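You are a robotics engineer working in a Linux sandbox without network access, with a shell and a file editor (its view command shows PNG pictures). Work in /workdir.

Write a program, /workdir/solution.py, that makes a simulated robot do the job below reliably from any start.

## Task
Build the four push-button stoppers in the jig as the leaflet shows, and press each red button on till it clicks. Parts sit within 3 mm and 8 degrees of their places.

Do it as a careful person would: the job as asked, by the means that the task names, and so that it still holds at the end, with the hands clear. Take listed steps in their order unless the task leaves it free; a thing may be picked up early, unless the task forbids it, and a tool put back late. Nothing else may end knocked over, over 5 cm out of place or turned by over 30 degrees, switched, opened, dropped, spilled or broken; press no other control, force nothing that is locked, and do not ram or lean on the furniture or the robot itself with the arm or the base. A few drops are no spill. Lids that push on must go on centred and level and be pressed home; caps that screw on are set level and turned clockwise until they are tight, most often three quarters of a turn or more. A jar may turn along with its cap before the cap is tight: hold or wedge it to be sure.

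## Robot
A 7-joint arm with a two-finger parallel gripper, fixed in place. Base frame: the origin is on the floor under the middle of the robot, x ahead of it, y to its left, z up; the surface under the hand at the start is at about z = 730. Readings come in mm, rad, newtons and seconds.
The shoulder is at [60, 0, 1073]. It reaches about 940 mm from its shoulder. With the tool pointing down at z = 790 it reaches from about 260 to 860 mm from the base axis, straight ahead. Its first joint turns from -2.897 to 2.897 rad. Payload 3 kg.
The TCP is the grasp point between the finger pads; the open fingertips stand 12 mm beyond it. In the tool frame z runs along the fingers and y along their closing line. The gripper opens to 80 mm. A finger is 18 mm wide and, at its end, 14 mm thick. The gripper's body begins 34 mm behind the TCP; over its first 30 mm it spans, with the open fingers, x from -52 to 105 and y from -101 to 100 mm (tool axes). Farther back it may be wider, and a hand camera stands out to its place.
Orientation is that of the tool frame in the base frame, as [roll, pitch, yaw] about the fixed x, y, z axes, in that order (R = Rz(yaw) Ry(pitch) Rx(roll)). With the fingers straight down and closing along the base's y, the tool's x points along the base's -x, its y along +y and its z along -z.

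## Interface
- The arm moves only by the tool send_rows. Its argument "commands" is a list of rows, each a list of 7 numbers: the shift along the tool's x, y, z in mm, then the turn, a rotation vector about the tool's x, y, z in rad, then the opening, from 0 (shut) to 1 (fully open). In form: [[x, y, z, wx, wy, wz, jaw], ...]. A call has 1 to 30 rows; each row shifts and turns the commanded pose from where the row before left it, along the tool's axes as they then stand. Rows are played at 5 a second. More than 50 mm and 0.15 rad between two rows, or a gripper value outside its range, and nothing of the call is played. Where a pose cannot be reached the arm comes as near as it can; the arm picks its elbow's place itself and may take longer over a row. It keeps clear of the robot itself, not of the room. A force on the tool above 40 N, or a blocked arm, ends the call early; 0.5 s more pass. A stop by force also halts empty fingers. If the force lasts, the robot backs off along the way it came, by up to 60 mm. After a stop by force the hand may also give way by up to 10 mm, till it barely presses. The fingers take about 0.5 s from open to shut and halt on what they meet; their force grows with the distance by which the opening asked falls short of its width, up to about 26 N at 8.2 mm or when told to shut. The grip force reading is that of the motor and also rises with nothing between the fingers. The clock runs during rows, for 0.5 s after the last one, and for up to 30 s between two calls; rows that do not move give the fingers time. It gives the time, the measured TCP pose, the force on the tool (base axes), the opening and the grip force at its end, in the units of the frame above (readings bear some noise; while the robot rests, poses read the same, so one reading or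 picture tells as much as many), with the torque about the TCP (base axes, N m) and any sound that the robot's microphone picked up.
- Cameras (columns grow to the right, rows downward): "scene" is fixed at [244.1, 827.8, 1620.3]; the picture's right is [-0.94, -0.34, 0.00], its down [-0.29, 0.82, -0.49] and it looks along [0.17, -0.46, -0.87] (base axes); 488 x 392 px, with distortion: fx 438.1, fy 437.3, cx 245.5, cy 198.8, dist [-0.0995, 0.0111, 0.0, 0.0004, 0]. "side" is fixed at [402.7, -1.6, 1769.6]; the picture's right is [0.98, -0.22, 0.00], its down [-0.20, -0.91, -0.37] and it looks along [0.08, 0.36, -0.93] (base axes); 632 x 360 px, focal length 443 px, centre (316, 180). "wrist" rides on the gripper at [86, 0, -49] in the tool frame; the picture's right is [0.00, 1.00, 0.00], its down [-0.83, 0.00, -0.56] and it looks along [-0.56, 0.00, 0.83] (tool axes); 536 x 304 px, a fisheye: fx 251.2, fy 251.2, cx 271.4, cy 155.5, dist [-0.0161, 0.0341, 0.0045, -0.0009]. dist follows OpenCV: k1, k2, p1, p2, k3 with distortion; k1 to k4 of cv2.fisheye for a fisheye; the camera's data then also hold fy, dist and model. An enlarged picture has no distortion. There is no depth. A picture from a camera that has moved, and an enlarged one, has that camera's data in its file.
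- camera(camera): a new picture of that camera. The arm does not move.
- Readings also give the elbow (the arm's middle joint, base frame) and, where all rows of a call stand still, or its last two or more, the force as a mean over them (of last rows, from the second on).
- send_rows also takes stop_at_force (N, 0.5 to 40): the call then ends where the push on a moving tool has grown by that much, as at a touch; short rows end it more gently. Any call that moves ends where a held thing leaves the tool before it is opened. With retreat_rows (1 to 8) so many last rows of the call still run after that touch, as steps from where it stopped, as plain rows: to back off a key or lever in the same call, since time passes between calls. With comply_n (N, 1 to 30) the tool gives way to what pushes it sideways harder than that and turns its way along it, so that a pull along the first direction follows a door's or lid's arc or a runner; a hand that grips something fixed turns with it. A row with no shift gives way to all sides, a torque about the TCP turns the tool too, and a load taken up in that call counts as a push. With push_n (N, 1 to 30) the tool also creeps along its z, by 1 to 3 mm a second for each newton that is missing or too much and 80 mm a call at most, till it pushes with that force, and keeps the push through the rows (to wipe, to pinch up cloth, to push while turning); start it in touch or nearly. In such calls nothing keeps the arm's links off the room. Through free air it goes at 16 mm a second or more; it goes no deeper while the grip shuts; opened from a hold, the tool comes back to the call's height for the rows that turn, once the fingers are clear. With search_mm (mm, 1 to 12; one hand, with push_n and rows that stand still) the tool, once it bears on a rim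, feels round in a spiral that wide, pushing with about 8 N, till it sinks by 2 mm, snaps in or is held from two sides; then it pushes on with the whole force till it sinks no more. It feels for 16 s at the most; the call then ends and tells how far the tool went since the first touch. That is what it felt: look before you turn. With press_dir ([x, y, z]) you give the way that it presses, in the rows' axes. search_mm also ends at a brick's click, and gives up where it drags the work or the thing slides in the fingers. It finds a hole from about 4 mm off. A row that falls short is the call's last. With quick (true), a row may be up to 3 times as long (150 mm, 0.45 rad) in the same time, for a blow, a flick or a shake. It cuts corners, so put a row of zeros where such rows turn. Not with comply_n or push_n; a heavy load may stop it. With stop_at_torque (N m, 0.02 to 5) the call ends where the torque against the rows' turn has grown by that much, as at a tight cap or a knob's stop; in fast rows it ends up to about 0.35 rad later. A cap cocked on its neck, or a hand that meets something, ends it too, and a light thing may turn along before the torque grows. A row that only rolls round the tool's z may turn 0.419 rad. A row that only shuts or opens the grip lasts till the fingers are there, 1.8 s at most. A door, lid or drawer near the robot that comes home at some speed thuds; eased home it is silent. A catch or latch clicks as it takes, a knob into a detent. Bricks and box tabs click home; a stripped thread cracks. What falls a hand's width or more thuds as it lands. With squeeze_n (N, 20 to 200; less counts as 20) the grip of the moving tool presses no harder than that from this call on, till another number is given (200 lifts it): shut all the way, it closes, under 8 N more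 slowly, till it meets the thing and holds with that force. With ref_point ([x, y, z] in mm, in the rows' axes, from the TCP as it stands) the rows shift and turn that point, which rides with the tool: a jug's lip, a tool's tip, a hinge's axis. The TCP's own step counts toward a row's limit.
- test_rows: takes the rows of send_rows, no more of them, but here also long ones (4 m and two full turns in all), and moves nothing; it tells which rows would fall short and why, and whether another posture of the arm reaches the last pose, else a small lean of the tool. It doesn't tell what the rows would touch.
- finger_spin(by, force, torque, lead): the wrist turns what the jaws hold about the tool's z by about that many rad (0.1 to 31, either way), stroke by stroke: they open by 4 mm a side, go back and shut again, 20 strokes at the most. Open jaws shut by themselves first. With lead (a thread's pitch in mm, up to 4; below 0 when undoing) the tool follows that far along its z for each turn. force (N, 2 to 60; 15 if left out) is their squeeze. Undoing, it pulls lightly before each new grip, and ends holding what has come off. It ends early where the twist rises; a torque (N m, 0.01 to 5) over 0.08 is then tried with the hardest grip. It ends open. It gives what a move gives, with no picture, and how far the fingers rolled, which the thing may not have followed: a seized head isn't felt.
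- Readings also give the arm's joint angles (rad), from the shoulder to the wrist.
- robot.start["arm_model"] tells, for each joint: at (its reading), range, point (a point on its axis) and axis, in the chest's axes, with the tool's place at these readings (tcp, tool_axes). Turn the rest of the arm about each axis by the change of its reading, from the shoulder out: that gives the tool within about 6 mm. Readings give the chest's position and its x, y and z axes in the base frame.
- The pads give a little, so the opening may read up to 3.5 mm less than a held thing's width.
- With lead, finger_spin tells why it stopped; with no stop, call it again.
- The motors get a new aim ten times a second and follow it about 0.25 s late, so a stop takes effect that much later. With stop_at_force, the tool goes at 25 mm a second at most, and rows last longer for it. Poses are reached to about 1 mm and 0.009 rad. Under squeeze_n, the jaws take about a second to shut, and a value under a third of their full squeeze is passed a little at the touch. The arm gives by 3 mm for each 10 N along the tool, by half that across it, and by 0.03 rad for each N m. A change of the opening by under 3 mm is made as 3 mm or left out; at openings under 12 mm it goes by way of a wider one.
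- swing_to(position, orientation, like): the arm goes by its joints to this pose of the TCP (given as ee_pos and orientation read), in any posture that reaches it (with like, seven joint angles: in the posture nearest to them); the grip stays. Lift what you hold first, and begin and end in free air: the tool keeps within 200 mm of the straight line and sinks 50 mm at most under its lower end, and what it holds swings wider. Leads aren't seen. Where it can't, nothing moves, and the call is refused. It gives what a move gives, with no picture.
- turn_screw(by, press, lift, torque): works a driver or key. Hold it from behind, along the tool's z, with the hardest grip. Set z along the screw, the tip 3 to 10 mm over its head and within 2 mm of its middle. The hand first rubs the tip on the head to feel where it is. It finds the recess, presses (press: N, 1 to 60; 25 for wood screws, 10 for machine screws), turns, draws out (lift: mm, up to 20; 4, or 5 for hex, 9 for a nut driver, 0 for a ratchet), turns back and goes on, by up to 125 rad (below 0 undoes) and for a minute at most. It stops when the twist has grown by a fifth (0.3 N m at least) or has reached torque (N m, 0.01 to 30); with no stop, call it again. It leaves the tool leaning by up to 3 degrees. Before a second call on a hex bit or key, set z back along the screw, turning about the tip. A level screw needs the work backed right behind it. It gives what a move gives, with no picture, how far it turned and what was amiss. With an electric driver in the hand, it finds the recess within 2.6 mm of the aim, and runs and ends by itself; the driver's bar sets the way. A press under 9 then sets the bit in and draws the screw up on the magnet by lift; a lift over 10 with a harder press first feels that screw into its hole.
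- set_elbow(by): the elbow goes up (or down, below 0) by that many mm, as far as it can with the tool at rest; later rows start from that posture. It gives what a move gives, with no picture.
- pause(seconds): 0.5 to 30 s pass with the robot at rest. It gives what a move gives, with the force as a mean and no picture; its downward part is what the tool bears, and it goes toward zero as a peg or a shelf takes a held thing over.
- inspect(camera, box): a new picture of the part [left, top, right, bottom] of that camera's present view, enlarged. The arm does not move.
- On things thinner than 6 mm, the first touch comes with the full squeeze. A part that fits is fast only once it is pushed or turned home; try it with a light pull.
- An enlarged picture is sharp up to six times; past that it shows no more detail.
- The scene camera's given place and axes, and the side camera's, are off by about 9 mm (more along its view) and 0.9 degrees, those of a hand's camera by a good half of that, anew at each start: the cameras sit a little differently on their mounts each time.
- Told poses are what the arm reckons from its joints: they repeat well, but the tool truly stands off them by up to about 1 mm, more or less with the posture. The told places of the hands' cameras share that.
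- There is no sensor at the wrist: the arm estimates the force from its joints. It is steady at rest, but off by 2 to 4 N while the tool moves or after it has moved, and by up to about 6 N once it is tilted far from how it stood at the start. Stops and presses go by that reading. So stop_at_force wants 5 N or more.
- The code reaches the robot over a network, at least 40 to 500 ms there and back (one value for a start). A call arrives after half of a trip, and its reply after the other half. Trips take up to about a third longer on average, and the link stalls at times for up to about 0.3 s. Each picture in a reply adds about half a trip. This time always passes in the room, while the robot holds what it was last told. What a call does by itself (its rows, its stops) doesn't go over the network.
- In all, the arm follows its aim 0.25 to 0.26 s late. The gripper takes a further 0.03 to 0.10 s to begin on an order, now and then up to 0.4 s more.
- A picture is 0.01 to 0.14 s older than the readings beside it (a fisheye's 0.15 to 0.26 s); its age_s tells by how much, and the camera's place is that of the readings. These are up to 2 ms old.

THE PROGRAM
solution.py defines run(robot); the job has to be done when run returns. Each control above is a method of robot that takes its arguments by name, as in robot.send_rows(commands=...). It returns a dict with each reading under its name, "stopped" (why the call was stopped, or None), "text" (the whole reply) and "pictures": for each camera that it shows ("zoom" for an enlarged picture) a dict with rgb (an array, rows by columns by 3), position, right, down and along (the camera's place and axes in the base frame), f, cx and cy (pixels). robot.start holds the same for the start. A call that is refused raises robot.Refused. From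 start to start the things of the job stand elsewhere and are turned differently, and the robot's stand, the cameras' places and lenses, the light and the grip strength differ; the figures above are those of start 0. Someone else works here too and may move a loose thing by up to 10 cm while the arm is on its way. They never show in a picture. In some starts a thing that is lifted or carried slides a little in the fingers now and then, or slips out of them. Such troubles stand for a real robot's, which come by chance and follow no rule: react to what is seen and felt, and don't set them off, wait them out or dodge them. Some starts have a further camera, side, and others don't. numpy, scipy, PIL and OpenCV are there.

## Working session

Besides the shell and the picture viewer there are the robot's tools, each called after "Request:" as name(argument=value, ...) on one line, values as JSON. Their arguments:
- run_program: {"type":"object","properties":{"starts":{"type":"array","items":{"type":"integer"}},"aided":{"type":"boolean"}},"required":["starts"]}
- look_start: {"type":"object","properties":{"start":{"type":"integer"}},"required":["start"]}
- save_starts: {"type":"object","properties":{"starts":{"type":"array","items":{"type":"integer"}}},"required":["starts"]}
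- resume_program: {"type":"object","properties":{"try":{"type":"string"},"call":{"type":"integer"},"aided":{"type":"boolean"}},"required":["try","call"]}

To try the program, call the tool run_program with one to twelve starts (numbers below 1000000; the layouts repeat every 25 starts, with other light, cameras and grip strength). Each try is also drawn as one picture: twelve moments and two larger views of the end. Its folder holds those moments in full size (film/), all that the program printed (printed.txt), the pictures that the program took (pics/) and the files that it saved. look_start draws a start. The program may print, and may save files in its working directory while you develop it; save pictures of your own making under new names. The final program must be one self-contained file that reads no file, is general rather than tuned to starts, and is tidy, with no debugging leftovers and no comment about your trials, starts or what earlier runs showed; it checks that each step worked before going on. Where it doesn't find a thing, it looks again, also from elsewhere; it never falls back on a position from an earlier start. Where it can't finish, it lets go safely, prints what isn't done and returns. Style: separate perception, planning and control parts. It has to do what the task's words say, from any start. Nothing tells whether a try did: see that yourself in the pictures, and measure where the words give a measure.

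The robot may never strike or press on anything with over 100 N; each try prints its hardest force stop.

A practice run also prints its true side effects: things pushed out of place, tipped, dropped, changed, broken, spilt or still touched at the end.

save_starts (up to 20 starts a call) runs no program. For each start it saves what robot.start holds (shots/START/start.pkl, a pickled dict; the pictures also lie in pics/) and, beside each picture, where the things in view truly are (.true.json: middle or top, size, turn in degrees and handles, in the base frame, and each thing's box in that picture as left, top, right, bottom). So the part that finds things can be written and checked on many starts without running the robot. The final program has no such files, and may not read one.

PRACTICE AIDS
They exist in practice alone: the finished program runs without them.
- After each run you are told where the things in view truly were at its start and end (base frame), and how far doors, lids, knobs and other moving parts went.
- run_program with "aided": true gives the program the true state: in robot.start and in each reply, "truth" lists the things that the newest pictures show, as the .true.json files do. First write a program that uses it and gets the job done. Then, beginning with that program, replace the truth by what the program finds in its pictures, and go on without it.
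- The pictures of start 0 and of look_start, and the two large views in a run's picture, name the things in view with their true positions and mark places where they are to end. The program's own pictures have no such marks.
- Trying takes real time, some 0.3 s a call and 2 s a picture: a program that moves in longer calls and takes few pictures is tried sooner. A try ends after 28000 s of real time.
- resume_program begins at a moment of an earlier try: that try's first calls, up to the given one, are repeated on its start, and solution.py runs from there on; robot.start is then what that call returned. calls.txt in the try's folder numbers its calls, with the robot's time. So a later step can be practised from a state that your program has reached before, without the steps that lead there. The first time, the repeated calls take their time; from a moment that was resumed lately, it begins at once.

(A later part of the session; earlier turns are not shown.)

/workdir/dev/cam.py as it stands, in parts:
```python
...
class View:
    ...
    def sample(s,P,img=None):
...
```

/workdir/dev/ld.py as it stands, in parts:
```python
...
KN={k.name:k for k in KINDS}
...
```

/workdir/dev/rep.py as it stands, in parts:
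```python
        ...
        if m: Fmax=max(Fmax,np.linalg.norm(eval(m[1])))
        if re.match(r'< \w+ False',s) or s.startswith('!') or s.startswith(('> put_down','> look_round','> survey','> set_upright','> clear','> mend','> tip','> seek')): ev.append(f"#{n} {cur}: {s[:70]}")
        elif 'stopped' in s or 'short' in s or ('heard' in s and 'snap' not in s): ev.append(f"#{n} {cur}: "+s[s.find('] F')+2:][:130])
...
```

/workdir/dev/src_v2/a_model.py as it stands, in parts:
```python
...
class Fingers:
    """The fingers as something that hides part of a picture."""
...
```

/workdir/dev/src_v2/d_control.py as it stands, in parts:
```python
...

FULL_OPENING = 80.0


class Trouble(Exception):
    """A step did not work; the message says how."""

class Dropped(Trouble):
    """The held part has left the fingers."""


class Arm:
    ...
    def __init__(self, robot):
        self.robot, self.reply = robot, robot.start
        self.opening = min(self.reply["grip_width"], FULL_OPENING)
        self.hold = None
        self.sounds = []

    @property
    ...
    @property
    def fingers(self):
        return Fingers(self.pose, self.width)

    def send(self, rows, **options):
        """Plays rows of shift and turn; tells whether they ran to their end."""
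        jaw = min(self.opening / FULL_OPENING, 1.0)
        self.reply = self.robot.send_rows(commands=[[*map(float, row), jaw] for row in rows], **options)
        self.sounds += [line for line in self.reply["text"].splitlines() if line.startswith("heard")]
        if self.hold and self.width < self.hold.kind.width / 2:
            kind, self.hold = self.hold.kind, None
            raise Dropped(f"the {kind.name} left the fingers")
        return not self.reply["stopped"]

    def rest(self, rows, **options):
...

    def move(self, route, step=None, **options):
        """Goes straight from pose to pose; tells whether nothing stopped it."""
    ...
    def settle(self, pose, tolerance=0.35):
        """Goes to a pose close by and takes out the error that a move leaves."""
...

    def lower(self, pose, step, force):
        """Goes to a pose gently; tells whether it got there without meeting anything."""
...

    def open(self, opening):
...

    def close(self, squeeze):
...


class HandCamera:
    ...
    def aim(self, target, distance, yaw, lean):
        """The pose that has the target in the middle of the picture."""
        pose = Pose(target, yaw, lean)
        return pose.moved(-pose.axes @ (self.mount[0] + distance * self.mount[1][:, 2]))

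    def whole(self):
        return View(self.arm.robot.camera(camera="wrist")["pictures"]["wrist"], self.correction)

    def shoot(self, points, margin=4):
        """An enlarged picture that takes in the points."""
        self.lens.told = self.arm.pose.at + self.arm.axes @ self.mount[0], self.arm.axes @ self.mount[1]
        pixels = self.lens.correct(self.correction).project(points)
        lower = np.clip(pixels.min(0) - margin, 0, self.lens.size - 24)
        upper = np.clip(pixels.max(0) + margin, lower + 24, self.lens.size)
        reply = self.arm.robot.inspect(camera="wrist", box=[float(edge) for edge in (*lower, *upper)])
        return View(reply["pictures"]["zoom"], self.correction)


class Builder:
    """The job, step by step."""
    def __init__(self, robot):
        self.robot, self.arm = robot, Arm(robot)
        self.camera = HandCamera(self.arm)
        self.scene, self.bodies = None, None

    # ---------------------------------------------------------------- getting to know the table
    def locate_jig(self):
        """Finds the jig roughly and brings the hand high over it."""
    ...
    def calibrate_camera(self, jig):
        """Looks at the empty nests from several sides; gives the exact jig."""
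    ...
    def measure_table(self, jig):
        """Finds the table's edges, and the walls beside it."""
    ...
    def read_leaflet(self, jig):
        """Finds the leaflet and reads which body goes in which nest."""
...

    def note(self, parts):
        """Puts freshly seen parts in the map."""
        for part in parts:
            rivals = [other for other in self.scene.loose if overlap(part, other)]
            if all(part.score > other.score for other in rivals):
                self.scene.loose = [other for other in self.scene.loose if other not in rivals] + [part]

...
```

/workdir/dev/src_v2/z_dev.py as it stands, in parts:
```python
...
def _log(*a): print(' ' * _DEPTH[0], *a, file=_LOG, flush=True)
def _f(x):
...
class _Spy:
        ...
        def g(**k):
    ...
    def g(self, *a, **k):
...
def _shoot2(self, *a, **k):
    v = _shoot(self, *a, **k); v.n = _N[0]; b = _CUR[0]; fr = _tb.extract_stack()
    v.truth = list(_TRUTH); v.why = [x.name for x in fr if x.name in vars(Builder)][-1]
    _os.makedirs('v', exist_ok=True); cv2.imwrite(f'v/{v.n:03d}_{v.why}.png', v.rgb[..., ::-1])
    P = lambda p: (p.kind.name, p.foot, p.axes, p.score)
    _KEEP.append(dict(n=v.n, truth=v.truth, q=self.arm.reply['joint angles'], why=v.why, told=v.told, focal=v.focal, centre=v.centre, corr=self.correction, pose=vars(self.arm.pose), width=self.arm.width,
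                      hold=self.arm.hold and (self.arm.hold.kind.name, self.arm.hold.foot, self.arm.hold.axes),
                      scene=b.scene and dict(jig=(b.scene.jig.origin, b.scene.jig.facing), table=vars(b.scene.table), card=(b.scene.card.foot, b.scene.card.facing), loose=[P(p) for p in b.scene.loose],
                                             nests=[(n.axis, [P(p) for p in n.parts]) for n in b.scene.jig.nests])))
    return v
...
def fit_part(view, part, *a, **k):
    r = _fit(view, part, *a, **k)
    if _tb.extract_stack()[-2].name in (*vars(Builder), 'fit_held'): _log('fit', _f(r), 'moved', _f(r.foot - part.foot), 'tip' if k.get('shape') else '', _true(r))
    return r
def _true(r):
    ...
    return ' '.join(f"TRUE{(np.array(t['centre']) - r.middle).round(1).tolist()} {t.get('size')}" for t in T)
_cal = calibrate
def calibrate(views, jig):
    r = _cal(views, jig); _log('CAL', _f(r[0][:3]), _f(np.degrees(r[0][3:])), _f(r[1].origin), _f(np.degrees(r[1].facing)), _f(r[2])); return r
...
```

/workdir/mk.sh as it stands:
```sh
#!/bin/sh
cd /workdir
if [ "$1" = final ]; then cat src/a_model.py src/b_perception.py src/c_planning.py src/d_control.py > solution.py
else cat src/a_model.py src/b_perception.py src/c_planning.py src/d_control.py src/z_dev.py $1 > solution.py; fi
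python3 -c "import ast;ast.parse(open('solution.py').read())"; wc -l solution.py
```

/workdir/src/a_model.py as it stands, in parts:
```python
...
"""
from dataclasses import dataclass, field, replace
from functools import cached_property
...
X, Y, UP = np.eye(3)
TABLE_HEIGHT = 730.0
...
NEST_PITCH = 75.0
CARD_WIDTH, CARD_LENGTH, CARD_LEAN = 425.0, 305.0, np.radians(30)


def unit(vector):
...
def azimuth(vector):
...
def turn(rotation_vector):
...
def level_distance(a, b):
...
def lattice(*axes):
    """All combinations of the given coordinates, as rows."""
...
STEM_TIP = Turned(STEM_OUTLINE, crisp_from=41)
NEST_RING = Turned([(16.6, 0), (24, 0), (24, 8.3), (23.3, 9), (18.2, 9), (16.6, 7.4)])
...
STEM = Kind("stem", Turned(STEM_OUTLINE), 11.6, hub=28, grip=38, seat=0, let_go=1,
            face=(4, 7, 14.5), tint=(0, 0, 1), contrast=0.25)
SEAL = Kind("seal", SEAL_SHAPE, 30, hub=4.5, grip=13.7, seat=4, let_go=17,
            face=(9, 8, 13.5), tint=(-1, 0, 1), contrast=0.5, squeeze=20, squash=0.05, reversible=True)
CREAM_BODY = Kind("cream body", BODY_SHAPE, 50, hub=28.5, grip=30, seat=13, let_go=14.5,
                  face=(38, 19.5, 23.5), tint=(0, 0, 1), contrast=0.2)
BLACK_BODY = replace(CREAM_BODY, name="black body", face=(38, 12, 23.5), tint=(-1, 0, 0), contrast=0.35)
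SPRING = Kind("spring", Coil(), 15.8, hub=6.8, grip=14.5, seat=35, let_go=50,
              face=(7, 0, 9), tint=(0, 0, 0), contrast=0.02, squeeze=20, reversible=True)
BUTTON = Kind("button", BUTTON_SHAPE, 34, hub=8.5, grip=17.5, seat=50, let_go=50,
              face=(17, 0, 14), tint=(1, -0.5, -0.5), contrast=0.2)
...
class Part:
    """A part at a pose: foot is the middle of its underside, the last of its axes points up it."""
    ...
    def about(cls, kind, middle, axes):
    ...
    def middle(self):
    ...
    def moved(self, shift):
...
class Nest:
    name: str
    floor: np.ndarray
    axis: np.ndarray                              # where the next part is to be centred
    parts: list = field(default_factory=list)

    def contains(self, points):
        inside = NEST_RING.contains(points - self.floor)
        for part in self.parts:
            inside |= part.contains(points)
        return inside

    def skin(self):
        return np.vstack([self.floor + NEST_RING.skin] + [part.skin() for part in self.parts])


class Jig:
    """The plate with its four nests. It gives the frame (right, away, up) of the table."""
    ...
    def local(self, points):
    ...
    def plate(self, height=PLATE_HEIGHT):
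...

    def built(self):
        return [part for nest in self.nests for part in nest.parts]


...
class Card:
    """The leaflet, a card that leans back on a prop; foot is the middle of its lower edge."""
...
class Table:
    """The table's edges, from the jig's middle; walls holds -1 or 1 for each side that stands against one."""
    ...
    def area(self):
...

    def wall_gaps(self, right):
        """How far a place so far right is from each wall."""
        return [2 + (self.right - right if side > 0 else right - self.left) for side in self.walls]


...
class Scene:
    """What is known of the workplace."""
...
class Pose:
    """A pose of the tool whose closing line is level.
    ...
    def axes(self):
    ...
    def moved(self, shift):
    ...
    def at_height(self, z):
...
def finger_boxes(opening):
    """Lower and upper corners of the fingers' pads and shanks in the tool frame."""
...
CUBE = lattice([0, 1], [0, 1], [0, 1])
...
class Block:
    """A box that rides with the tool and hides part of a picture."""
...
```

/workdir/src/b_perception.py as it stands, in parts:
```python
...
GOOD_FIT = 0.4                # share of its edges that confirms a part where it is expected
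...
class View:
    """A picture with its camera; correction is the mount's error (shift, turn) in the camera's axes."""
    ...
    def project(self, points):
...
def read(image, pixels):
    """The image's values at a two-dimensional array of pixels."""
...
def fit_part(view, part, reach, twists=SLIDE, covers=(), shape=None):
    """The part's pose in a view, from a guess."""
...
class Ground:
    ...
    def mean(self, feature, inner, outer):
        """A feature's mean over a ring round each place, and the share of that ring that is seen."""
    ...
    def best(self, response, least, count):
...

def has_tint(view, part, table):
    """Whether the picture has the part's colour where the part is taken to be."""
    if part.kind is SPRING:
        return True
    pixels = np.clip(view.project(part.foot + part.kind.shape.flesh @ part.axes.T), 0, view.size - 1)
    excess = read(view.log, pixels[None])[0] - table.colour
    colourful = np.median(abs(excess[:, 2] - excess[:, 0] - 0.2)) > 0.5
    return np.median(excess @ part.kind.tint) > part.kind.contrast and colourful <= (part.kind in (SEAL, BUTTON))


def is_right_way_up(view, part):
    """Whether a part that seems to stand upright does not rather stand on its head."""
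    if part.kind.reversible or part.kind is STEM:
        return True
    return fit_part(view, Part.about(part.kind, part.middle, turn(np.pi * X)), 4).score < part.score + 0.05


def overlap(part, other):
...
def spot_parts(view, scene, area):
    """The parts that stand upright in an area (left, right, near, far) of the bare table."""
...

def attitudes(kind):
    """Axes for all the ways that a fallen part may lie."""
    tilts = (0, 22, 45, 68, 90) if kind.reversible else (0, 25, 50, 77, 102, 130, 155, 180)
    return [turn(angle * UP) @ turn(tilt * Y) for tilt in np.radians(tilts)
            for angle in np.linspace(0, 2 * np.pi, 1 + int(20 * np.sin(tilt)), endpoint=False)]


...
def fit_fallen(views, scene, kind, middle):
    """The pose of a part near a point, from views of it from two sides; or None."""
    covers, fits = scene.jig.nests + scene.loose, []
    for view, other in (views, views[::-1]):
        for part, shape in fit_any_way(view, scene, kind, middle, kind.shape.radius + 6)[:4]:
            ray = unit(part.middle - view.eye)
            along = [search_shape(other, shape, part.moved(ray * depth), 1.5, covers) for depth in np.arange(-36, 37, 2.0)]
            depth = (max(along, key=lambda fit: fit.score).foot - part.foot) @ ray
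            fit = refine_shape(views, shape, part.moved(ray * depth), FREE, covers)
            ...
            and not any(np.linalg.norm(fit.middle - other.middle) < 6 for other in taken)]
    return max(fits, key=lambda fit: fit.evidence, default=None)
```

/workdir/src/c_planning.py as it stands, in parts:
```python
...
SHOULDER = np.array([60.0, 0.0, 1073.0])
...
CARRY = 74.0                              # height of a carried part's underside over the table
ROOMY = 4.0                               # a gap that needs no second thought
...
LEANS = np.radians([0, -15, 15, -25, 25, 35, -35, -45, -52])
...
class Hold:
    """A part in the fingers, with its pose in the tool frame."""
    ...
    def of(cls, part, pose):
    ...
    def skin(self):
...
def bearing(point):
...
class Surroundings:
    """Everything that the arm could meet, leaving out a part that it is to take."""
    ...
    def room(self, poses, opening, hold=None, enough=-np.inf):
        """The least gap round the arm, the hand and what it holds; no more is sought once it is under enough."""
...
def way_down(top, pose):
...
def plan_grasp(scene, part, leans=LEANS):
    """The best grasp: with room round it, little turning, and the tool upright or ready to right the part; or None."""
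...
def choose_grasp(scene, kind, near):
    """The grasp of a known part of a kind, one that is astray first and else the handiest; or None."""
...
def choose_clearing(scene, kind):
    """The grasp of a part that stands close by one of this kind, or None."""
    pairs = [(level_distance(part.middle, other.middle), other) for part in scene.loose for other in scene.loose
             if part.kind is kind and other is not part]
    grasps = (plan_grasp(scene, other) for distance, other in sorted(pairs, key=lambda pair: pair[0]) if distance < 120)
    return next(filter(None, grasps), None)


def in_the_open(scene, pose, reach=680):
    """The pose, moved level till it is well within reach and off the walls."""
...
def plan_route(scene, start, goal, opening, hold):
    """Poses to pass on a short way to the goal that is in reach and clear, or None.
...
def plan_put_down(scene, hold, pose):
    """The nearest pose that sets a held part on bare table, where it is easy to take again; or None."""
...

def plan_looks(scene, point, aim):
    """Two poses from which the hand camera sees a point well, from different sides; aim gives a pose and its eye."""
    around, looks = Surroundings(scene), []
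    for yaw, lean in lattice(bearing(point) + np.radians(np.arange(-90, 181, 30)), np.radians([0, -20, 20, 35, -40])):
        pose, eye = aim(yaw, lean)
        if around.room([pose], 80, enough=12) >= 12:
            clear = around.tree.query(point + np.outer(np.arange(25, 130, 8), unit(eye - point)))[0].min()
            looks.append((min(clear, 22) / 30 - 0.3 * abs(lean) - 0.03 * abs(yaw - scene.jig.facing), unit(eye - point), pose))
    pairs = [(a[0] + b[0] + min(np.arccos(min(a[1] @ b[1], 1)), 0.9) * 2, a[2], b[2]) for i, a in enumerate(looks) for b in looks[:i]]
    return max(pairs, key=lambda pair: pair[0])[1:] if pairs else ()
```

View /tmp/a.png

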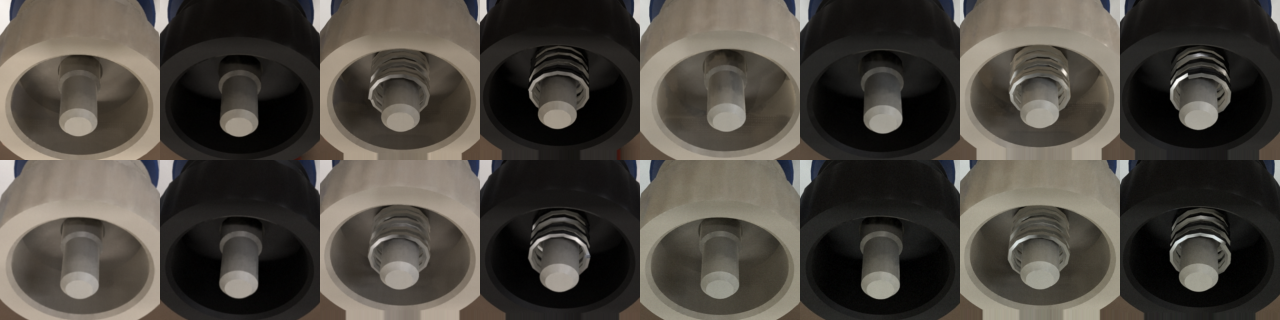

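```bash
cd /workdir; python3 - <<'EOF'
p='src/a_model.py'; s=open(p).read()
s=s.replace('''    parts: list = field(default_factory=list)

    def contains(self, points):
        inside = NEST''','''    parts: list = field(default_factory=list)
    bare: float = 0.0                             # the detail seen in its body before the spring is in

    def seated(self, kind):
        return Part(kind, self.axis + kind.seat * UP)

    def contains(self, points):
        inside = NEST''')
open(p,'w').write(s)

p='src/b_perception.py'; s=open(p).read()
a=s.index('def has_tint'); b=s.index('def is_right_way_up')
s=s[:a]+'''def sample(view, image, part):
    """An image's values all over a part."""
    return read(image, np.clip(view.project(part.foot + part.kind.shape.flesh @ part.axes.T), 0, view.size - 1)[None])[0]


def wire_detail(view, part):
    """How much detail of the size of a spring's wire the picture has where a part is taken to be."""
    grey, scale = view.log.mean(-1), view.scale(part.foot)
    fine = cv2.GaussianBlur(grey, (0, 0), max(0.5, 0.3 * scale)) - cv2.GaussianBlur(grey, (0, 0), 1.2 * scale)
    return float(abs(sample(view, fine, part)).mean())


def has_looks(view, part, table):
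    """Whether the picture has the part's colour, or a spring's detail, where the part is taken to be."""
    excess = sample(view, view.log, part) - table.colour
    if (np.median(abs(excess[:, 2] - excess[:, 0] - 0.2)) > 0.35) != (part.kind in (SEAL, BUTTON)):
        return False
    return wire_detail(view, part) > 0.045 if part.kind is SPRING else np.median(excess @ part.kind.tint) > part.kind.contrast / 2


'''+s[b:]
s=s.replace('has_tint','has_looks')
s=s.replace('''def attitudes(kind):''','''def fit_seated(view, nest, kind, table):
    """The part of this kind that sits home in a nest, or None."""
    part = fit_part(view, nest.seated(kind), 3, covers=[nest])
    shows = wire_detail(view, part) > 1.45 * nest.bare if kind is SPRING else has_looks(view, part, table)
    return part if shows and part.score > GOOD_FIT and level_distance(part.foot, nest.floor) < 2.8 else None


def find_axis(view, nest):
    """Where the tip of a nest's stem stands, at the height of the plate."""
    tip = fit_part(view, nest.seated(STEM), 2, covers=nest.parts[1:], shape=STEM_TIP)
    top = nest.parts[-1].foot - nest.parts[-1].kind.seat * UP
    return tip.foot if tip.score > GOOD_FIT and level_distance(tip.foot, top) < 1.8 else top


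def attitudes(kind):''')
s=s.replace('''    return max(fits, key=lambda fit: fit.evidence, default=None)
''','''    best = max(fits, key=lambda fit: fit.evidence, default=None)
    if best and best.tilt < 0.15 and abs(best.bottom - scene.jig.table) < 3:
        return Part(kind, np.append(best.middle[:2], scene.jig.table), score=best.score)
    return best
''')
open(p,'w').write(s)

p='src/d_control.py'; s=open(p).read()
s=s.replace('''class Dropped(Trouble):
    """The held part has left the fingers."""
''','''class Lost(Trouble):
    """No part of a kind can be had."""


class Dropped(Trouble):
    """The held part has left the fingers."""

    def __init__(self, kind):
        super().__init__(f"the {kind.name} left the fingers")
        self.kind = kind
''')
s=s.replace("        self.sounds = []\n","        self.clicked = False\n")
s=s.replace('''    def fingers(self):
        return Fingers(self.pose, self.width)
''','''    def fingers(self):
        return [Block(self.pose, box) for box in finger_boxes(self.width)]
''')
s=s.replace('''        self.sounds += [line for line in self.reply["text"].splitlines() if line.startswith("heard")]
        if self.hold and self.width < self.hold.kind.width / 2:
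            kind, self.hold = self.hold.kind, None
            raise Dropped(f"the {kind.name} left the fingers")
''','''        self.clicked |= any(line.startswith("heard") and ("snap" in line or "click" in line)
                            for line in self.reply["text"].splitlines())
        if self.hold and self.width < self.hold.kind.width - 5:
            kind = self.hold.kind
            self.open(kind.width + 8)
            raise Dropped(kind)
''')
s=s.replace('''        """The pose that has the target in the middle of the picture."""
        pose = Pose(target, yaw, lean)
        return pose.moved(-pose.axes @ (self.mount[0] + distance * self.mount[1][:, 2]))
''','''        """The pose that has the target in the middle of the picture."""
        pose = Pose(target, yaw, lean)
        return pose.moved(-pose.axes @ (self.mount[0] + distance * self.mount[1][:, 2]))

    def eye(self, pose):
        return pose.at + pose.axes @ self.mount[0]
''')
s=s.replace("self.lens.told = self.arm.pose.at + self.arm.axes @ self.mount[0], self.arm.axes @ self.mount[1]","self.lens.told = self.arm.pose.at + self.arm.axes @ self.mount[0], self.arm.axes @ self.mount[1]")
s=s.replace('''return View(reply["pictures"]["zoom"], self.correction)''','''return View(reply["pictures"]["zoom"], self.correction, self.arm.fingers)''')
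a=s.index('    def note(self')
s=s[:a]+'''    # ---------------------------------------------------------------- keeping track of the parts

    def note(self, parts):
        """Puts freshly seen parts in the map; gives those that are new to it."""
        new = []
        for part in parts:
            rivals = [other for other in self.scene.loose if overlap(part, other)]
            if not rivals:
                new.append(part)
            if all(part.score > other.score and not other.astray for other in rivals):
                self.scene.loose = [other for other in self.scene.loose if other not in rivals] + [part]
        return new

    def look_over(self, area):
        """A picture of an area (left, right, near, far) of the table, and the upright parts in it."""
        table = self.scene.table
        shown = table.clip(area, 25)
        view = self.camera.shoot(self.scene.jig.place(lattice(np.linspace(shown[0], shown[1], 3), shown[2:], [0, 35])))
        if self.arm.hold:
            view.covers.append(self.arm.hold.part(self.arm.pose))
        return view, spot_parts(view, self.scene, table.clip(area))

    def survey(self, shift=0.0):
        """Maps the upright parts afresh."""
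        jig, table, seen = self.scene.jig, self.scene.table, []
        self.arm.opening = FULL_OPENING
        rights = np.linspace(table.left + 135, table.right - 135, 4) + shift
        for right in rights[::-1] if jig.local(self.arm.pose.at)[0] > 0 else rights:
            self.travel(in_the_open(self.scene, Pose(jig.place([right, -50, 305]), jig.facing, np.radians(-10))))
            for near, far in ((table.near - 5, 40), (-10, table.far - 30)):
                seen += self.look_over((right - 180, right + 180, near, far))[1]
        self.scene.loose = [part for part in self.scene.loose if part.astray]
        self.note(seen)

    def study(self, kind, point):
        """Looks at a point from two sides for a part of this kind, lying in any way; gives it, or None."""
        views = []
        for pose in plan_looks(self.scene, point, self.camera):
            self.travel(pose)
            self.arm.rest(1)
            views.append(self.camera.shoot(point + (CUBE - 0.5) * (kind.shape.radius + kind.shape.height + 25)))
        return fit_fallen(views, self.scene, kind, point) if views else None

    def seek(self, kind, place):
        """Looks round a place for a part of this kind that the map lacks; tells whether it found one."""
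        scene = self.scene
        right, away, _ = scene.jig.local(place)
        self.arm.opening = FULL_OPENING
        self.travel(in_the_open(scene, Pose(scene.jig.place([right, min(away - 20, 0), 230]), scene.jig.facing, np.radians(-14))))
        view, parts = self.look_over(scene.jig.square(place, 135))
        if any(part.kind is kind for part in self.note(parts)):
            return True
        for point in suspect_places(view, scene, kind, scene.table.clip(scene.jig.square(place, 135)))[:3]:
            part = self.study(kind, point)
            if part:
                scene.loose.append(part)
                return True
        return False

    def search(self, kind, shift):
        """Looks all over the table for a part of this kind, first for one that stands and then for a fallen one."""
        jig, table = self.scene.jig, self.scene.table
        self.survey(shift)
        if any(part.kind is kind for part in self.scene.loose):
            return
        places = jig.place(lattice(np.linspace(table.left + 110, table.right - 110, 5) + shift / 2,
                                   np.linspace(table.near + 110, table.far - 130, 3), [0]))
        any(self.seek(kind, place) for place in sorted(places, key=lambda place: level_distance(place, self.last_missed)))

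    def sight(self, part):
        """Looks at a part and its neighbours from over it; gives the part as it is now, or None."""
        scene = self.scene
        view, parts = self.look_over(scene.jig.square(part.middle, 62))
        seen = fit_part(view, part, 6, covers=scene.jig.nests)
        parts = [other for other in parts if not any(overlap(other, known) for known in scene.loose if known.astray)]
        scene.loose = [other for other in scene.loose if other is not part and not any(overlap(other, new) for new in parts)]
        rivals = [other for other in parts if overlap(other, seen) and other.kind is not part.kind]
        if seen.score < GOOD_FIT or rivals or not has_looks(view, seen, scene.table):
            scene.loose += parts
            return None
        scene.loose += [seen] + [other for other in parts if not overlap(other, seen)]
        return seen

    # ---------------------------------------------------------------- handling parts

    def travel(self, goal):
        arm = self.arm
        for _ in range(3):
            route = plan_route(self.scene, arm.pose, goal, max(arm.opening, arm.width), arm.hold)
            if route and arm.move(route) and np.linalg.norm(arm.pose.at - goal.at) < 5:
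                return
            arm.move([arm.pose.moved(30 * UP)])
        raise Trouble("the hand could not get to where it was wanted")

    def rise(self, height):
        self.arm.move([self.arm.pose.at_height(max(self.arm.pose.at[2], self.scene.jig.table + height))])

    def take(self, grasp):
        """Takes a loose part; tells whether it is in the fingers."""
        arm, scene, kind = self.arm, self.scene, grasp.part.kind
        arm.opening = grasp.opening
        self.travel(grasp.above)
        part = self.sight(grasp.part)
        if part is None:
            self.miss(kind, grasp.part.middle)
            return False
        grasp = replace(grasp, part=part, pose=grasp.pose.moved(part.foot - grasp.part.foot))
        if Surroundings(scene, without=part).room(way_down(grasp.above, grasp.pose), grasp.opening) < min(grasp.room, ROOMY) - 0.9:
            return False
        arm.move([grasp.above])
        if arm.lower(grasp.pose.moved(2 * UP), 5, 9):
            arm.settle(grasp.pose, 0.5)
            hold = Hold.of(part, arm.pose)
            arm.close(kind.squeeze)
            if -4.5 < arm.width - kind.width < 1.5:
                scene.loose.remove(part)
                arm.hold = hold
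                arm.move([grasp.above])
                return True
            arm.open(grasp.opening)
        scene.failed.append(grasp.pose)
        scene.loose.remove(part)
        arm.move([grasp.above])
        self.miss(kind, part.middle)
        return False

    def miss(self, kind, place):
        """Deals with a part that is not where, or not as, it was thought to be."""
        self.last_missed = place
        self.seek(kind, place)

    def put_down(self):
        """Sets the held part on bare table, as nearly upright as it can."""
        arm, scene, hold = self.arm, self.scene, self.arm.hold
        for _ in range(3):
            goal = plan_put_down(scene, hold, arm.pose)
            if goal is None:
                break
            self.travel(goal.moved(CARRY * UP))
            part = hold.part(goal)
            if any(level_distance(other.middle, part.middle) < 70 for other in self.note(self.look_over(scene.jig.square(part.middle, 62))[1])):
                continue
            arm.move([goal.moved(25 * UP)])
            arm.lower(goal, 2, 6)
            arm.open(hold.kind.width + 14)
            arm.move([goal.moved(CARRY * UP)])
            if part.tilt < 0.7:
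                scene.loose.append(Part(hold.kind, np.append(part.foot[:2], scene.jig.table)))
            else:
                self.miss(hold.kind, part.middle)
            return
        raise Trouble(f"there is no room to put the {hold.kind.name} down")

    def fetch(self, kind, nest):
        """Gets a part of this kind into the upright hand, standing it up or making room first if need be."""
        shifts = [-45, 45]
        for _ in range(14):
            grasp = choose_grasp(self.scene, kind, nest.floor) or choose_clearing(self.scene, kind)
            if grasp is None and not shifts:
                break
            if grasp is None:
                self.search(kind, shifts.pop())
            elif self.take(grasp):
                if grasp.part.kind is kind and grasp.pose.lean == 0 and grasp.part.tilt < 0.07:
                    return
                self.put_down()
        raise Lost(f"no {kind.name} could be picked up")

    # ---------------------------------------------------------------- building

    def check_hold(self):
        """Measures the part in the fingers; tells whether it still sits as it was taken."""
        arm = self.arm
        expected = arm.hold.part(arm.pose)
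        view = self.camera.shoot(np.vstack([expected.skin(), expected.moved(-8 * UP).skin()]), 14)
        part = fit_held(view, expected, arm.axes)
        if part.score < GOOD_FIT:
            return False
        arm.hold = Hold.of(part, arm.pose)
        return part.tilt < 0.075 and np.linalg.norm(part.middle - expected.middle) < 2.5

    def over_nest(self, nest, height):
        """The pose that centres the held part over a nest, its foot so high over the plate."""
        pose = Pose(nest.axis, self.scene.jig.facing)
        return pose.moved(nest.axis + height * UP - self.arm.hold.part(pose).foot)

    def insert(self, nest):
        """Lowers the held part into its place; tells whether it went in and was let go."""
        arm, kind = self.arm, self.arm.hold.kind
        entry = NEST_RING.height if kind is STEM else STEM.shape.height
        self.travel(self.over_nest(nest, STEM.shape.height + 16))
        for _ in range(3):
            arm.move([self.over_nest(nest, entry + 16)])
            if not self.check_hold():
                break
            arm.settle(self.over_nest(nest, entry + 3))
            if self.press_on(nest) if kind is BUTTON else arm.lower(self.over_nest(nest, kind.let_go), 2.5, 12 if kind is SEAL else 7):
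                arm.open(kind.width + 12)
                self.rise(OVER_NESTS)
                return True
        arm.move([self.over_nest(nest, STEM.shape.height + 16)])
        return False

    def press_on(self, nest):
        """Sets the held button on its stem and presses; tells whether it clicked."""
        arm = self.arm
        arm.lower(self.over_nest(nest, BUTTON.seat + 0.5), 1.5, 6)
        for options in ({"push_n": 11}, {"push_n": 16}, {"push_n": 16, "search_mm": 2}):
            if not arm.clicked:
                arm.rest(10, **options)
        return arm.clicked

    def confirm(self, nest, kind):
        """Looks whether a part of this kind sits home in the nest, and notes where the stem's tip is."""
        arm, scene = self.arm, self.scene
        arm.open(70)
        for swing in (0, 0.6):
            self.travel(Pose(nest.floor, scene.jig.facing + swing).at_height(scene.jig.table + OVER_NESTS))
            view = self.camera.shoot(np.vstack([nest.seated(kind).skin(), nest.seated(STEM).skin()]), 10)
            part = fit_seated(view, nest, kind, scene.table) if kind is not BUTTON or arm.clicked else None
            if part:
                nest.parts.append(part)
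                nest.bare = wire_detail(view, nest.seated(SPRING))
            if nest.parts and nest.parts[-1].kind is not BUTTON:
                nest.axis = find_axis(view, nest)
            if part:
                return True
        return False

    def attempt(self, nest, kind):
        """One go at adding a part to a nest; tells whether it is home."""
        arm = self.arm
        try:
            if arm.hold:
                self.put_down()
            self.fetch(kind, nest)
            arm.clicked = False
            if not self.insert(nest):
                self.put_down()
                return self.confirm(nest, kind)
            missing, place = kind, nest.floor
        except Dropped as drop:
            missing, place = drop.kind, arm.pose.at
            self.rise(OVER_NESTS)
        if missing is kind and level_distance(place, nest.floor) < 40 and self.confirm(nest, kind):
            return True
        self.miss(missing, place)
        return False

    def add(self, nest, kind):
        """Adds a part to a nest; gives why that could not be done, or None."""
        reason = "it would not go in"
        for _ in range(6):
            try:
                if self.attempt(nest, kind):
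                    return None
            except Lost as trouble:
                return str(trouble)
            except Trouble as trouble:
                reason = str(trouble)
        return reason

    # ---------------------------------------------------------------- the job

    def prepare(self):
        jig = self.calibrate_camera(self.locate_jig())
        table = self.measure_table(jig)
        card, bodies = self.read_leaflet(jig)
        self.scene, self.last_missed = Scene(jig, table, card), jig.origin
        self.steps = [[STEM] * 4, [SEAL] * 4, bodies, [SPRING] * 4, [BUTTON] * 4]
        self.survey()
        if len(self.scene.loose) < 20:
            known = self.scene.loose
            self.survey(45)
            self.note(known)

    def build(self):
        """Does the leaflet's steps in their order; gives what is left undone."""
        undone = []
        for done, step in enumerate(self.steps):
            for nest, kind in zip(self.scene.jig.nests, step):
                reason = self.add(nest, kind) if len(nest.parts) == done else None
                if reason:
                    undone.append(f"nest {nest.name} from the {kind.name} on ({reason})")
        return undone

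    def withdraw(self):
        """Lets go of anything held, on the table or else on what is under it, and takes the hand clear."""
        arm = self.arm
        with suppress(Trouble):
            if arm.hold:
                self.put_down()
        with suppress(Trouble):
            if arm.hold:
                arm.lower(arm.pose.moved((self.scene.jig.table - arm.hold.part(arm.pose).bottom) * UP), 2, 6)
                arm.open(arm.hold.kind.width + 10)
        arm.move([arm.pose.at_height(max(arm.pose.at[2], TABLE_HEIGHT + 190))])


def run(robot):
    builder = Builder(robot)
    try:
        builder.prepare()
        undone = builder.build()
    except (Trouble, robot.Refused) as trouble:
        undone = [str(trouble)]
    builder.withdraw()
    print("Not done: " + "; ".join(undone) if undone else "All four stoppers are built and their buttons clicked.")
'''
s=s.replace("        self.scene, self.bodies = None, None\n","        self.scene, self.steps, self.last_missed = None, None, None\n")
s=s.replace("FULL_OPENING = 80.0\n","OVER_NESTS = 102.0        # height of the TCP over the table at which the fingers clear a finished stopper\n")
open(p,'w').write(s)

p='src/a_model.py'; s=open(p).read()
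s=s.replace("from dataclasses import","from contextlib import suppress\nfrom dataclasses import")
s=s.replace("CARD_WIDTH, CARD_LENGTH, CARD_LEAN = 425.0, 305.0, np.radians(30)\n","CARD_WIDTH, CARD_LENGTH, CARD_LEAN = 425.0, 305.0, np.radians(30)\nFULL_OPENING = 80.0\n")
s=s.replace('''    def built(self):''','''    def square(self, point, half):
        """The area (left, right, near, far) round a point."""
        return np.repeat(self.local(point)[:2], 2) + np.array([-1, 1, -1, 1]) * half

    def built(self):''')
s=s.replace('''    def wall_gaps(self''','''    def clip(self, area, margin=0.0):
        return np.clip(area, np.repeat(self.area[::2], 2) - margin, np.repeat(self.area[1::2], 2) + margin)

    def wall_gaps(self''')
open(p,'w').write(s)
p='src/c_planning.py'; s=open(p).read()
s=s.replace('''def plan_looks(scene, point, aim):
    """Two poses from which the hand camera sees a point well, from different sides; aim gives a pose and its eye."""''','''def plan_looks(scene, point, camera):
    """Two poses from which the hand camera sees a point well, from different sides; or none."""''')
s=s.replace('''        pose, eye = aim(yaw, lean)
        if around.room([pose], 80, enough=12) >= 12:
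            clear = around.tree.query(point + np.outer(np.arange(25, 130, 8), unit(eye - point)))[0].min()
            looks.append((min(clear, 22) / 30 - 0.3 * abs(lean) - 0.03 * abs(yaw - scene.jig.facing), unit(eye - point), pose))
''','''        pose = camera.aim(point, 180, yaw, lean)
        if around.room([pose], FULL_OPENING, enough=12) >= 12:
            sight = unit(camera.eye(pose) - point)
            clear = around.tree.query(point + np.outer(np.arange(25, 130, 8), sight))[0].min()
            looks.append((min(clear, 22) / 30 - 0.3 * abs(lean) - 0.03 * abs(yaw - scene.jig.facing), sight, pose))
''')
s=s.replace('''    pairs = [(level_distance(part.middle, other.middle), other) for part in scene.loose for other in scene.loose
             if part.kind is kind and other is not part]
    grasps = (plan_grasp(scene, other) for distance, other in sorted(pairs, key=lambda pair: pair[0]) if distance < 120)
''','''    gaps = [(level_distance(part.middle, other.middle) - kind.shape.radius - other.kind.shape.radius, other)
            for part in scene.loose for other in scene.loose if part.kind is kind and other is not part]
    grasps = (plan_grasp(scene, other) for gap, other in sorted(gaps, key=lambda pair: pair[0]) if gap < 35)
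''')
open(p,'w').write(s)

p='src/z_dev.py'; s=open(p).read()
s=s.replace("nests=[(n.axis, [P(p) for p in n.parts]) for n in b.scene.jig.nests]","nests=[(n.axis, [P(p) for p in n.parts]) for n in b.scene.jig.nests], bare=[n.bare for n in b.scene.jig.nests]")
s=s.replace("in (*vars(Builder), 'fit_held')","in (*vars(Builder), 'fit_seated', 'find_axis')")
s=s.replace("_cal = calibrate\n","""_fh = fit_held
def fit_held(view, e, tool):
    r = _fh(view, e, tool); _log('held', _f(r), 'moved', _f((r.middle - e.middle) @ tool), _true(r)); return r
_ff = fit_fallen
def fit_fallen(views, scene, kind, m):
    r = _ff(views, scene, kind, m); _log('fallen', _f(r), _true(r) if r else ''); return r
_sp = suspect_places
def suspect_places(*a):
    r = _sp(*a); _log('suspects', _f(r)); return r
_cal = calibrate
""")
s=s.replace("v.truth = list(_TRUTH)","v.truth = list(_TRUTH)")
open(p,'w').write(s)
EOF
sed -i "s/'> put_down','> look_round','> survey','> set_upright','> clear','> mend','> tip','> seek'/'> put_down','> search','> survey','> miss','fallen','INJ'/" dev/rep.py
./mk.sh; python3 -m pyflakes solution.py 2>/dev/null | head; cat dev/t_plan.py
```

```text
1784 solution.py
exec(open('dev/ld.py').read())
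LAY=pickle.load(open('dev/layouts.pkl','rb'))
def scene_of(s):
    o,fa,cf,cfa,P=LAY[s]; return Scene(Jig(o,fa),Table(-464,464,-246,330,[1]),Card(cf,cfa),[Part(KN[n],f) for n,f in P])
def show(sc,g): return f"y{np.degrees(g.pose.yaw-bearing(g.pose.at)):.0f} l{np.degrees(g.pose.lean):.0f} off{level_distance(g.pose.at,g.part.foot):.0f} o{g.opening-g.part.kind.width:.0f} room{g.room:.1f}"
if __name__=='__main__':
  for s in LAY:
    sc=scene_of(s); t0=time.time()
    for p in list(sc.loose):
        t=time.time(); g=plan_grasp(sc,p); dt=time.time()-t
        if g is None or g.pose.lean or g.room<5:
            print(s,p.kind.name,sc.jig.local(p.foot)[:2].round(),round(level_distance(p.foot,SHOULDER)),g and show(sc,g),f'{dt:.1f}s',end=' ')
            if g:
                t=time.time(); st=Pose(sc.jig.nests[1].floor+92*UP,sc.jig.facing); hv=g.pose.at_height(810)
                r=plan_route(sc,st,hv,g.opening,None); print('route',r and len(r),f'{time.time()-t:.1f}s',end=' ')
                if g.pose.lean:
                    sc.loose.remove(p); h=Hold.of(p,g.pose); up=g.pose.moved(CARRY*UP); t=time.time(); pd=plan_put_down(sc,h,up)
                    print('put',pd and (sc.jig.local(pd.at)[:2].round(),round(np.degrees(pd.yaw-bearing(pd.at)))),f'{time.time()-t:.1f}s',end=' ')
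                    if pd: r=plan_route(sc,up,pd.moved(CARRY*UP),p.kind.width,h); print('route',r and len(r),end='')
                    sc.loose.append(p)
            print()
```

```bash
cd /workdir; cat > dev/t_plan.py <<'EOF'
exec(open('dev/ld.py').read())
LAY=pickle.load(open('dev/layouts.pkl','rb'))
def scene_of(s):
    o,fa,cf,cfa,P=LAY[s]; return Scene(Jig(o,fa),Table(-464,464,-246,330,[1],None),Card(cf,cfa),[Part(KN[n],f) for n,f in P])
def show(sc,g): return f"y{np.degrees(g.pose.yaw-bearing(g.pose.at)):.0f} l{np.degrees(g.pose.lean):.0f} z{g.pose.at[2]-730:.0f} o{g.opening-g.part.kind.width:.0f} room{g.room:.1f}"
def lying(kind,xy,tilt,ang,z=730):
    p=Part.about(kind,np.array([*xy,760.]),turn(ang*UP)@turn(np.radians(tilt)*Y)); return p.moved((z-p.bottom)*UP)
if __name__=='__main__':
  rng=np.random.default_rng(0)
  for s in list(LAY)[:int(sys.argv[1])]:
    sc=scene_of(s)
    for kind,tilt in ((STEM,102),(SPRING,90),(BUTTON,90),(BUTTON,180),(CREAM_BODY,90),(CREAM_BODY,180),(SEAL,90)):
        while True:
            xy=sc.jig.place([rng.uniform(-380,380),rng.uniform(-200,130),0])
            if Surroundings(sc).footprints.query(xy[:2])[0]>34: break
        p=lying(kind,xy[:2],tilt,rng.uniform(0,6.28)); print(s,kind.name,tilt,sc.jig.local(xy)[:2].round(),end=' ')
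        for it in range(3):
            sc.loose.append(p); t=time.time(); g=plan_grasp(sc,p); print('|',g and show(sc,g),f'{time.time()-t:.1f}s',end=' '); sc.loose.remove(p)
            if not g: break
            h=Hold.of(p,g.pose); t=time.time(); pd=plan_put_down(sc,h,g.above)
            if not pd: print('NO PUT',end=''); break
            q=h.part(pd); r=plan_route(sc,g.above,pd.moved(CARRY*UP),kind.width,h)
            print(f'put l{np.degrees(pd.lean):.0f} tilt{np.degrees(q.tilt):.0f} drop{q.bottom-730:.0f} route',r and len(r),f'{time.time()-t:.1f}s',end=' ')
            if q.tilt<.7: break
            p=lying(kind,q.middle[:2],102 if kind is STEM else 90 if q.tilt<2 else 180,azimuth(q.axes[:,2]))
        print()
EOF
python3 dev/t_plan.py 3
```

```text
0 stem 102 [ 104. -111.] | y166 l25 z16 o18 room8.9 0.2s put l-55 tilt22 drop-0 route 1 0.1s 
0 spring 90 [314.   0.] | y70 l-35 z19 o18 room7.6 0.1s put l32 tilt23 drop-0 route 1 0.1s 
0 button 90 [ 33. 109.] | y71 l15 z20 o18 room1.7 0.4s put l-53 tilt23 drop1 route 1 0.1s 
0 button 180 [ -59. -191.] | y-5 l35 z23 o18 room9.0 0.6s put l-50 tilt95 drop-0 route 1 0.4s | y91 l0 z17 o18 room10.4 0.4s put l-48 tilt43 drop3 route 1 0.2s | y91 l0 z17 o18 room10.4 0.5s put l-48 tilt43 drop3 route 1 0.2s 
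0 cream body 90 [378. 124.] | None 0.3s 
0 cream body 180 [ -84. -155.] | y-5 l35 z23 o18 room9.0 0.9s put l-55 tilt90 drop-0 route 1 0.2s | y94 l25 z25 o18 room8.4 0.1s put l-55 tilt10 drop-0 route 1 0.1s 
0 seal 90 [330. -82.] | y20 l15 z26 o18 room8.2 0.4s put l-48 tilt28 drop0 route 1 0.2s 
3 stem 102 [ 297. -125.] | y97 l15 z22 o18 room9.6 0.2s put l-55 tilt32 drop0 route 1 0.1s 
3 spring 90 [ 218. -121.] | y185 l25 z16 o18 room9.8 0.1s put l-48 tilt18 drop5 route 1 0.1s 
3 button 90 [-335.  -89.] | y39 l-45 z17 o18 room10.6 0.1s put l32 tilt13 drop5 route 1 0.1s 
3 button 180 [-228.  111.] | y-25 l25 z16 o18 room9.5 1.2s put l-53 tilt102 drop1 route 1 0.4s | y134 l-45 z17 o18 room10.6 0.4s put l32 tilt13 drop0 route 1 0.1s 
3 cream body 90 [-300.    8.] | y146 l15 z32 o18 room8.1 0.3s put l-55 tilt20 drop0 route 1 0.1s 
3 cream body 180 [366. 116.] | None 2.0s 
3 seal 90 [359.  94.] | y-20 l35 z24 o18 room9.0 0.2s put l-48 tilt8 drop9 route 4 0.1s 
1 stem 102 [ -15. -123.] | y58 l35 z24 o18 room9.0 0.1s put l-55 tilt12 drop0 route 1 0.1s 
1 spring 90 [ 322. -112.] | y185 l-35 z17 o9 room8.4 0.4s put l32 tilt23 drop0 route 1 0.2s 
1 button 90 [-44. 107.] | y-35 l-15 z17 o18 room8.3 0.5s put l32 tilt43 drop3 route 4 0.2s | y165 l0 z20 o18 room7.9 0.6s put l-48 tilt43 drop1 route 1 0.3s | y146 l25 z24 o18 room8.0 0.3s put l-50 tilt15 drop0 route 1 0.1s 
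1 button 180 [-358.   37.] | y-35 l35 z24 o18 room9.0 0.7s put l-50 tilt95 drop0 route 1 0.1s | y99 l-45 z17 o18 room10.6 0.1s put l32 tilt13 drop5 route 1 0.1s 
1 cream body 90 [ 326. -178.] | y123 l0 z25 o18 room18.4 0.1s put l-55 tilt35 drop0 route 1 0.1s 
1 cream body 180 [  47. -115.] | y15 l35 z24 o18 room9.0 0.8s put l-55 tilt90 drop0 route 1 0.4s | y99 l25 z25 o18 room9.4 0.5s put l-55 tilt13 drop0 route 1 0.1s 
1 seal 90 [ 295. -125.] | y35 l0 z15 o18 room17.2 0.3s put l-48 tilt43 drop3 route 1 0.2s | y45 l-45 z16 o18 room10.0 0.1s put l32 tilt13 drop9 route 1 0.1s 
```

```bash
cd /workdir; cat > /tmp/t3.py <<'EOF'
__name__='x'; exec(open('dev/t_plan.py').read())
sc=scene_of(3); xy=sc.jig.place([366,116,0]); print(level_distance(xy,SHOULDER),sc.jig.local(sc.card.foot),[(p.kind.name,sc.jig.local(p.foot)[:2].round()) for p in sc.loose if level_distance(p.foot,xy)<150])
for t in (0,180):
    p=lying(CREAM_BODY,xy[:2],t,0); g=plan_grasp(sc,p); print(g and show(sc,g))
for s in LAY:
  sc=scene_of(s); out=[]
  for p in list(sc.loose):
    t=time.time(); g=plan_grasp(sc,p)
    if g is None: out.append(f'NONE {p.kind.name}'); continue
    st=Pose(sc.jig.nests[1].floor+92*UP,sc.jig.facing); r=plan_route(sc,st,g.above,g.opening,None); sc.loose.remove(p); h=Hold.of(p,g.pose)
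    if g.pose.lean:
        pd=plan_put_down(sc,h,g.above); r2=pd and plan_route(sc,g.above,pd.moved(CARRY*UP),p.kind.width,h)
        out.append(f"{p.kind.name} l{np.degrees(g.pose.lean):.0f} r{g.room:.0f}→{pd and round(np.degrees(pd.lean))} t{np.degrees(h.part(pd).tilt):.0f} d{h.part(pd).bottom-730:.0f}")
    else:
        goal=Pose(sc.jig.nests[2].floor+(72+p.kind.grip)*UP,sc.jig.facing); r2=plan_route(sc,g.above,goal,p.kind.width,h)
    if not r or not r2 or time.time()-t>3: out.append(f'ROUTE {p.kind.name} {bool(r)} {bool(r2)} {time.time()-t:.0f}')
    sc.loose.append(p)
  print(s,out)
EOF
python3 /tmp/t3.py
```

```text
Traceback (most recent call last):
  File "/tmp/t3.py", line 2, in <module>
    sc=scene_of(3); xy=sc.jig.place([366,116,0]); print(level_distance(xy,SHOULDER),sc.jig.local(sc.card.foot),[(p.kind.name,sc.jig.local(p.foot)[:2].round()) for p in sc.loose if level_distance(p.foot,xy)<150])
  File "<string>", line 4, in scene_of
KeyError: 3
```

```bash
cd /workdir; sed -i "s/scene_of(3)/scene_of([k for k in LAY if str(k)=='3'][0])/" /tmp/t3.py; python3 /tmp/t3.py
```

```text
887.3723844190922 [-10.90252058 186.38794582   0.        ] [('button', array([297., 106.])), ('spring', array([307., 160.]))]
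y160 l-45 z34 o18 room10.3
None
0 ['seal l-15 r10→-15 t0 d-0']
3 ['button l-15 r21→-15 t0 d0', 'spring l-45 r3→-45 t0 d0']
1 ['seal l-45 r5→-45 t0 d0']
10 ['black body l35 r12→35 t0 d1']
2 []
4 ['button l-15 r18→-15 t0 d0', 'black body l-45 r14→-45 t0 d0']
6 ['black body l25 r6→25 t0 d-0', 'button l15 r6→15 t0 d-0', 'black body l-15 r30→-15 t0 d-0']
8 ['button l-15 r24→-15 t0 d-0']
```

```bash
cd /workdir; cat > dev/exp7.py <<'EOF'

# ---- experiment: tip parts over on purpose, then build with them
_START = int(_re.findall(r'start(\d+)', _os.getcwd())[-1]) if 'start' in _os.getcwd() else -1
_rp, _ltr = resting_poses, left_to_right
def _full_tilt(p): return float(np.arccos(np.clip(p.axes[2, 2], -1, 1)))
def _tip(b, kind, target, near):
    global resting_poses, left_to_right
    def rp(hold):
        P = _rp(hold); return sorted(P, key=lambda p: abs(_full_tilt(hold.part(p)) - target) + hold.part(p).bottom / 60)
    left_to_right = lambda h: min(abs(_full_tilt(h.part(Pose(np.zeros(3), 0.0, l))) - target) for l in LEANS)
    try:
        parts = sorted((p for p in b.scene.loose if p.kind is kind), key=lambda p: (not p.astray, level_distance(p.foot, near)))
        g = next(filter(None, (plan_grasp(b.scene, p, LEANS if p.astray else np.radians([-45, 35])) for p in parts)))
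    finally: left_to_right = _ltr
    if not b.take(g): return
    resting_poses = rp
    try: _log('INJ tip', kind.name, round(np.degrees(target))); b.put_down()
    finally: resting_poses = _rp
def _build(self):
    out = []
    for step in self.steps:
        kinds = step[:1] if step[0] not in (CREAM_BODY, BLACK_BODY) else step[:1]
        nest, kind = self.scene.jig.nests[0], kinds[0]
        near = self.scene.jig.place([-100, -150, 0])
        try:
            _tip(self, kind, np.radians(100 if kind is STEM else 90), near)
            if kind in (BUTTON, CREAM_BODY, BLACK_BODY): _tip(self, kind, np.pi, near)
        except (Trouble, StopIteration) as t: _log('INJ failed', repr(t))
        r = self.add(nest, kind); out.append(f'{kind.name}: {r}')
        if r: break
    return out
Builder.build = _build
EOF
./mk.sh dev/exp7.py
```

```text
1816 solution.py
```

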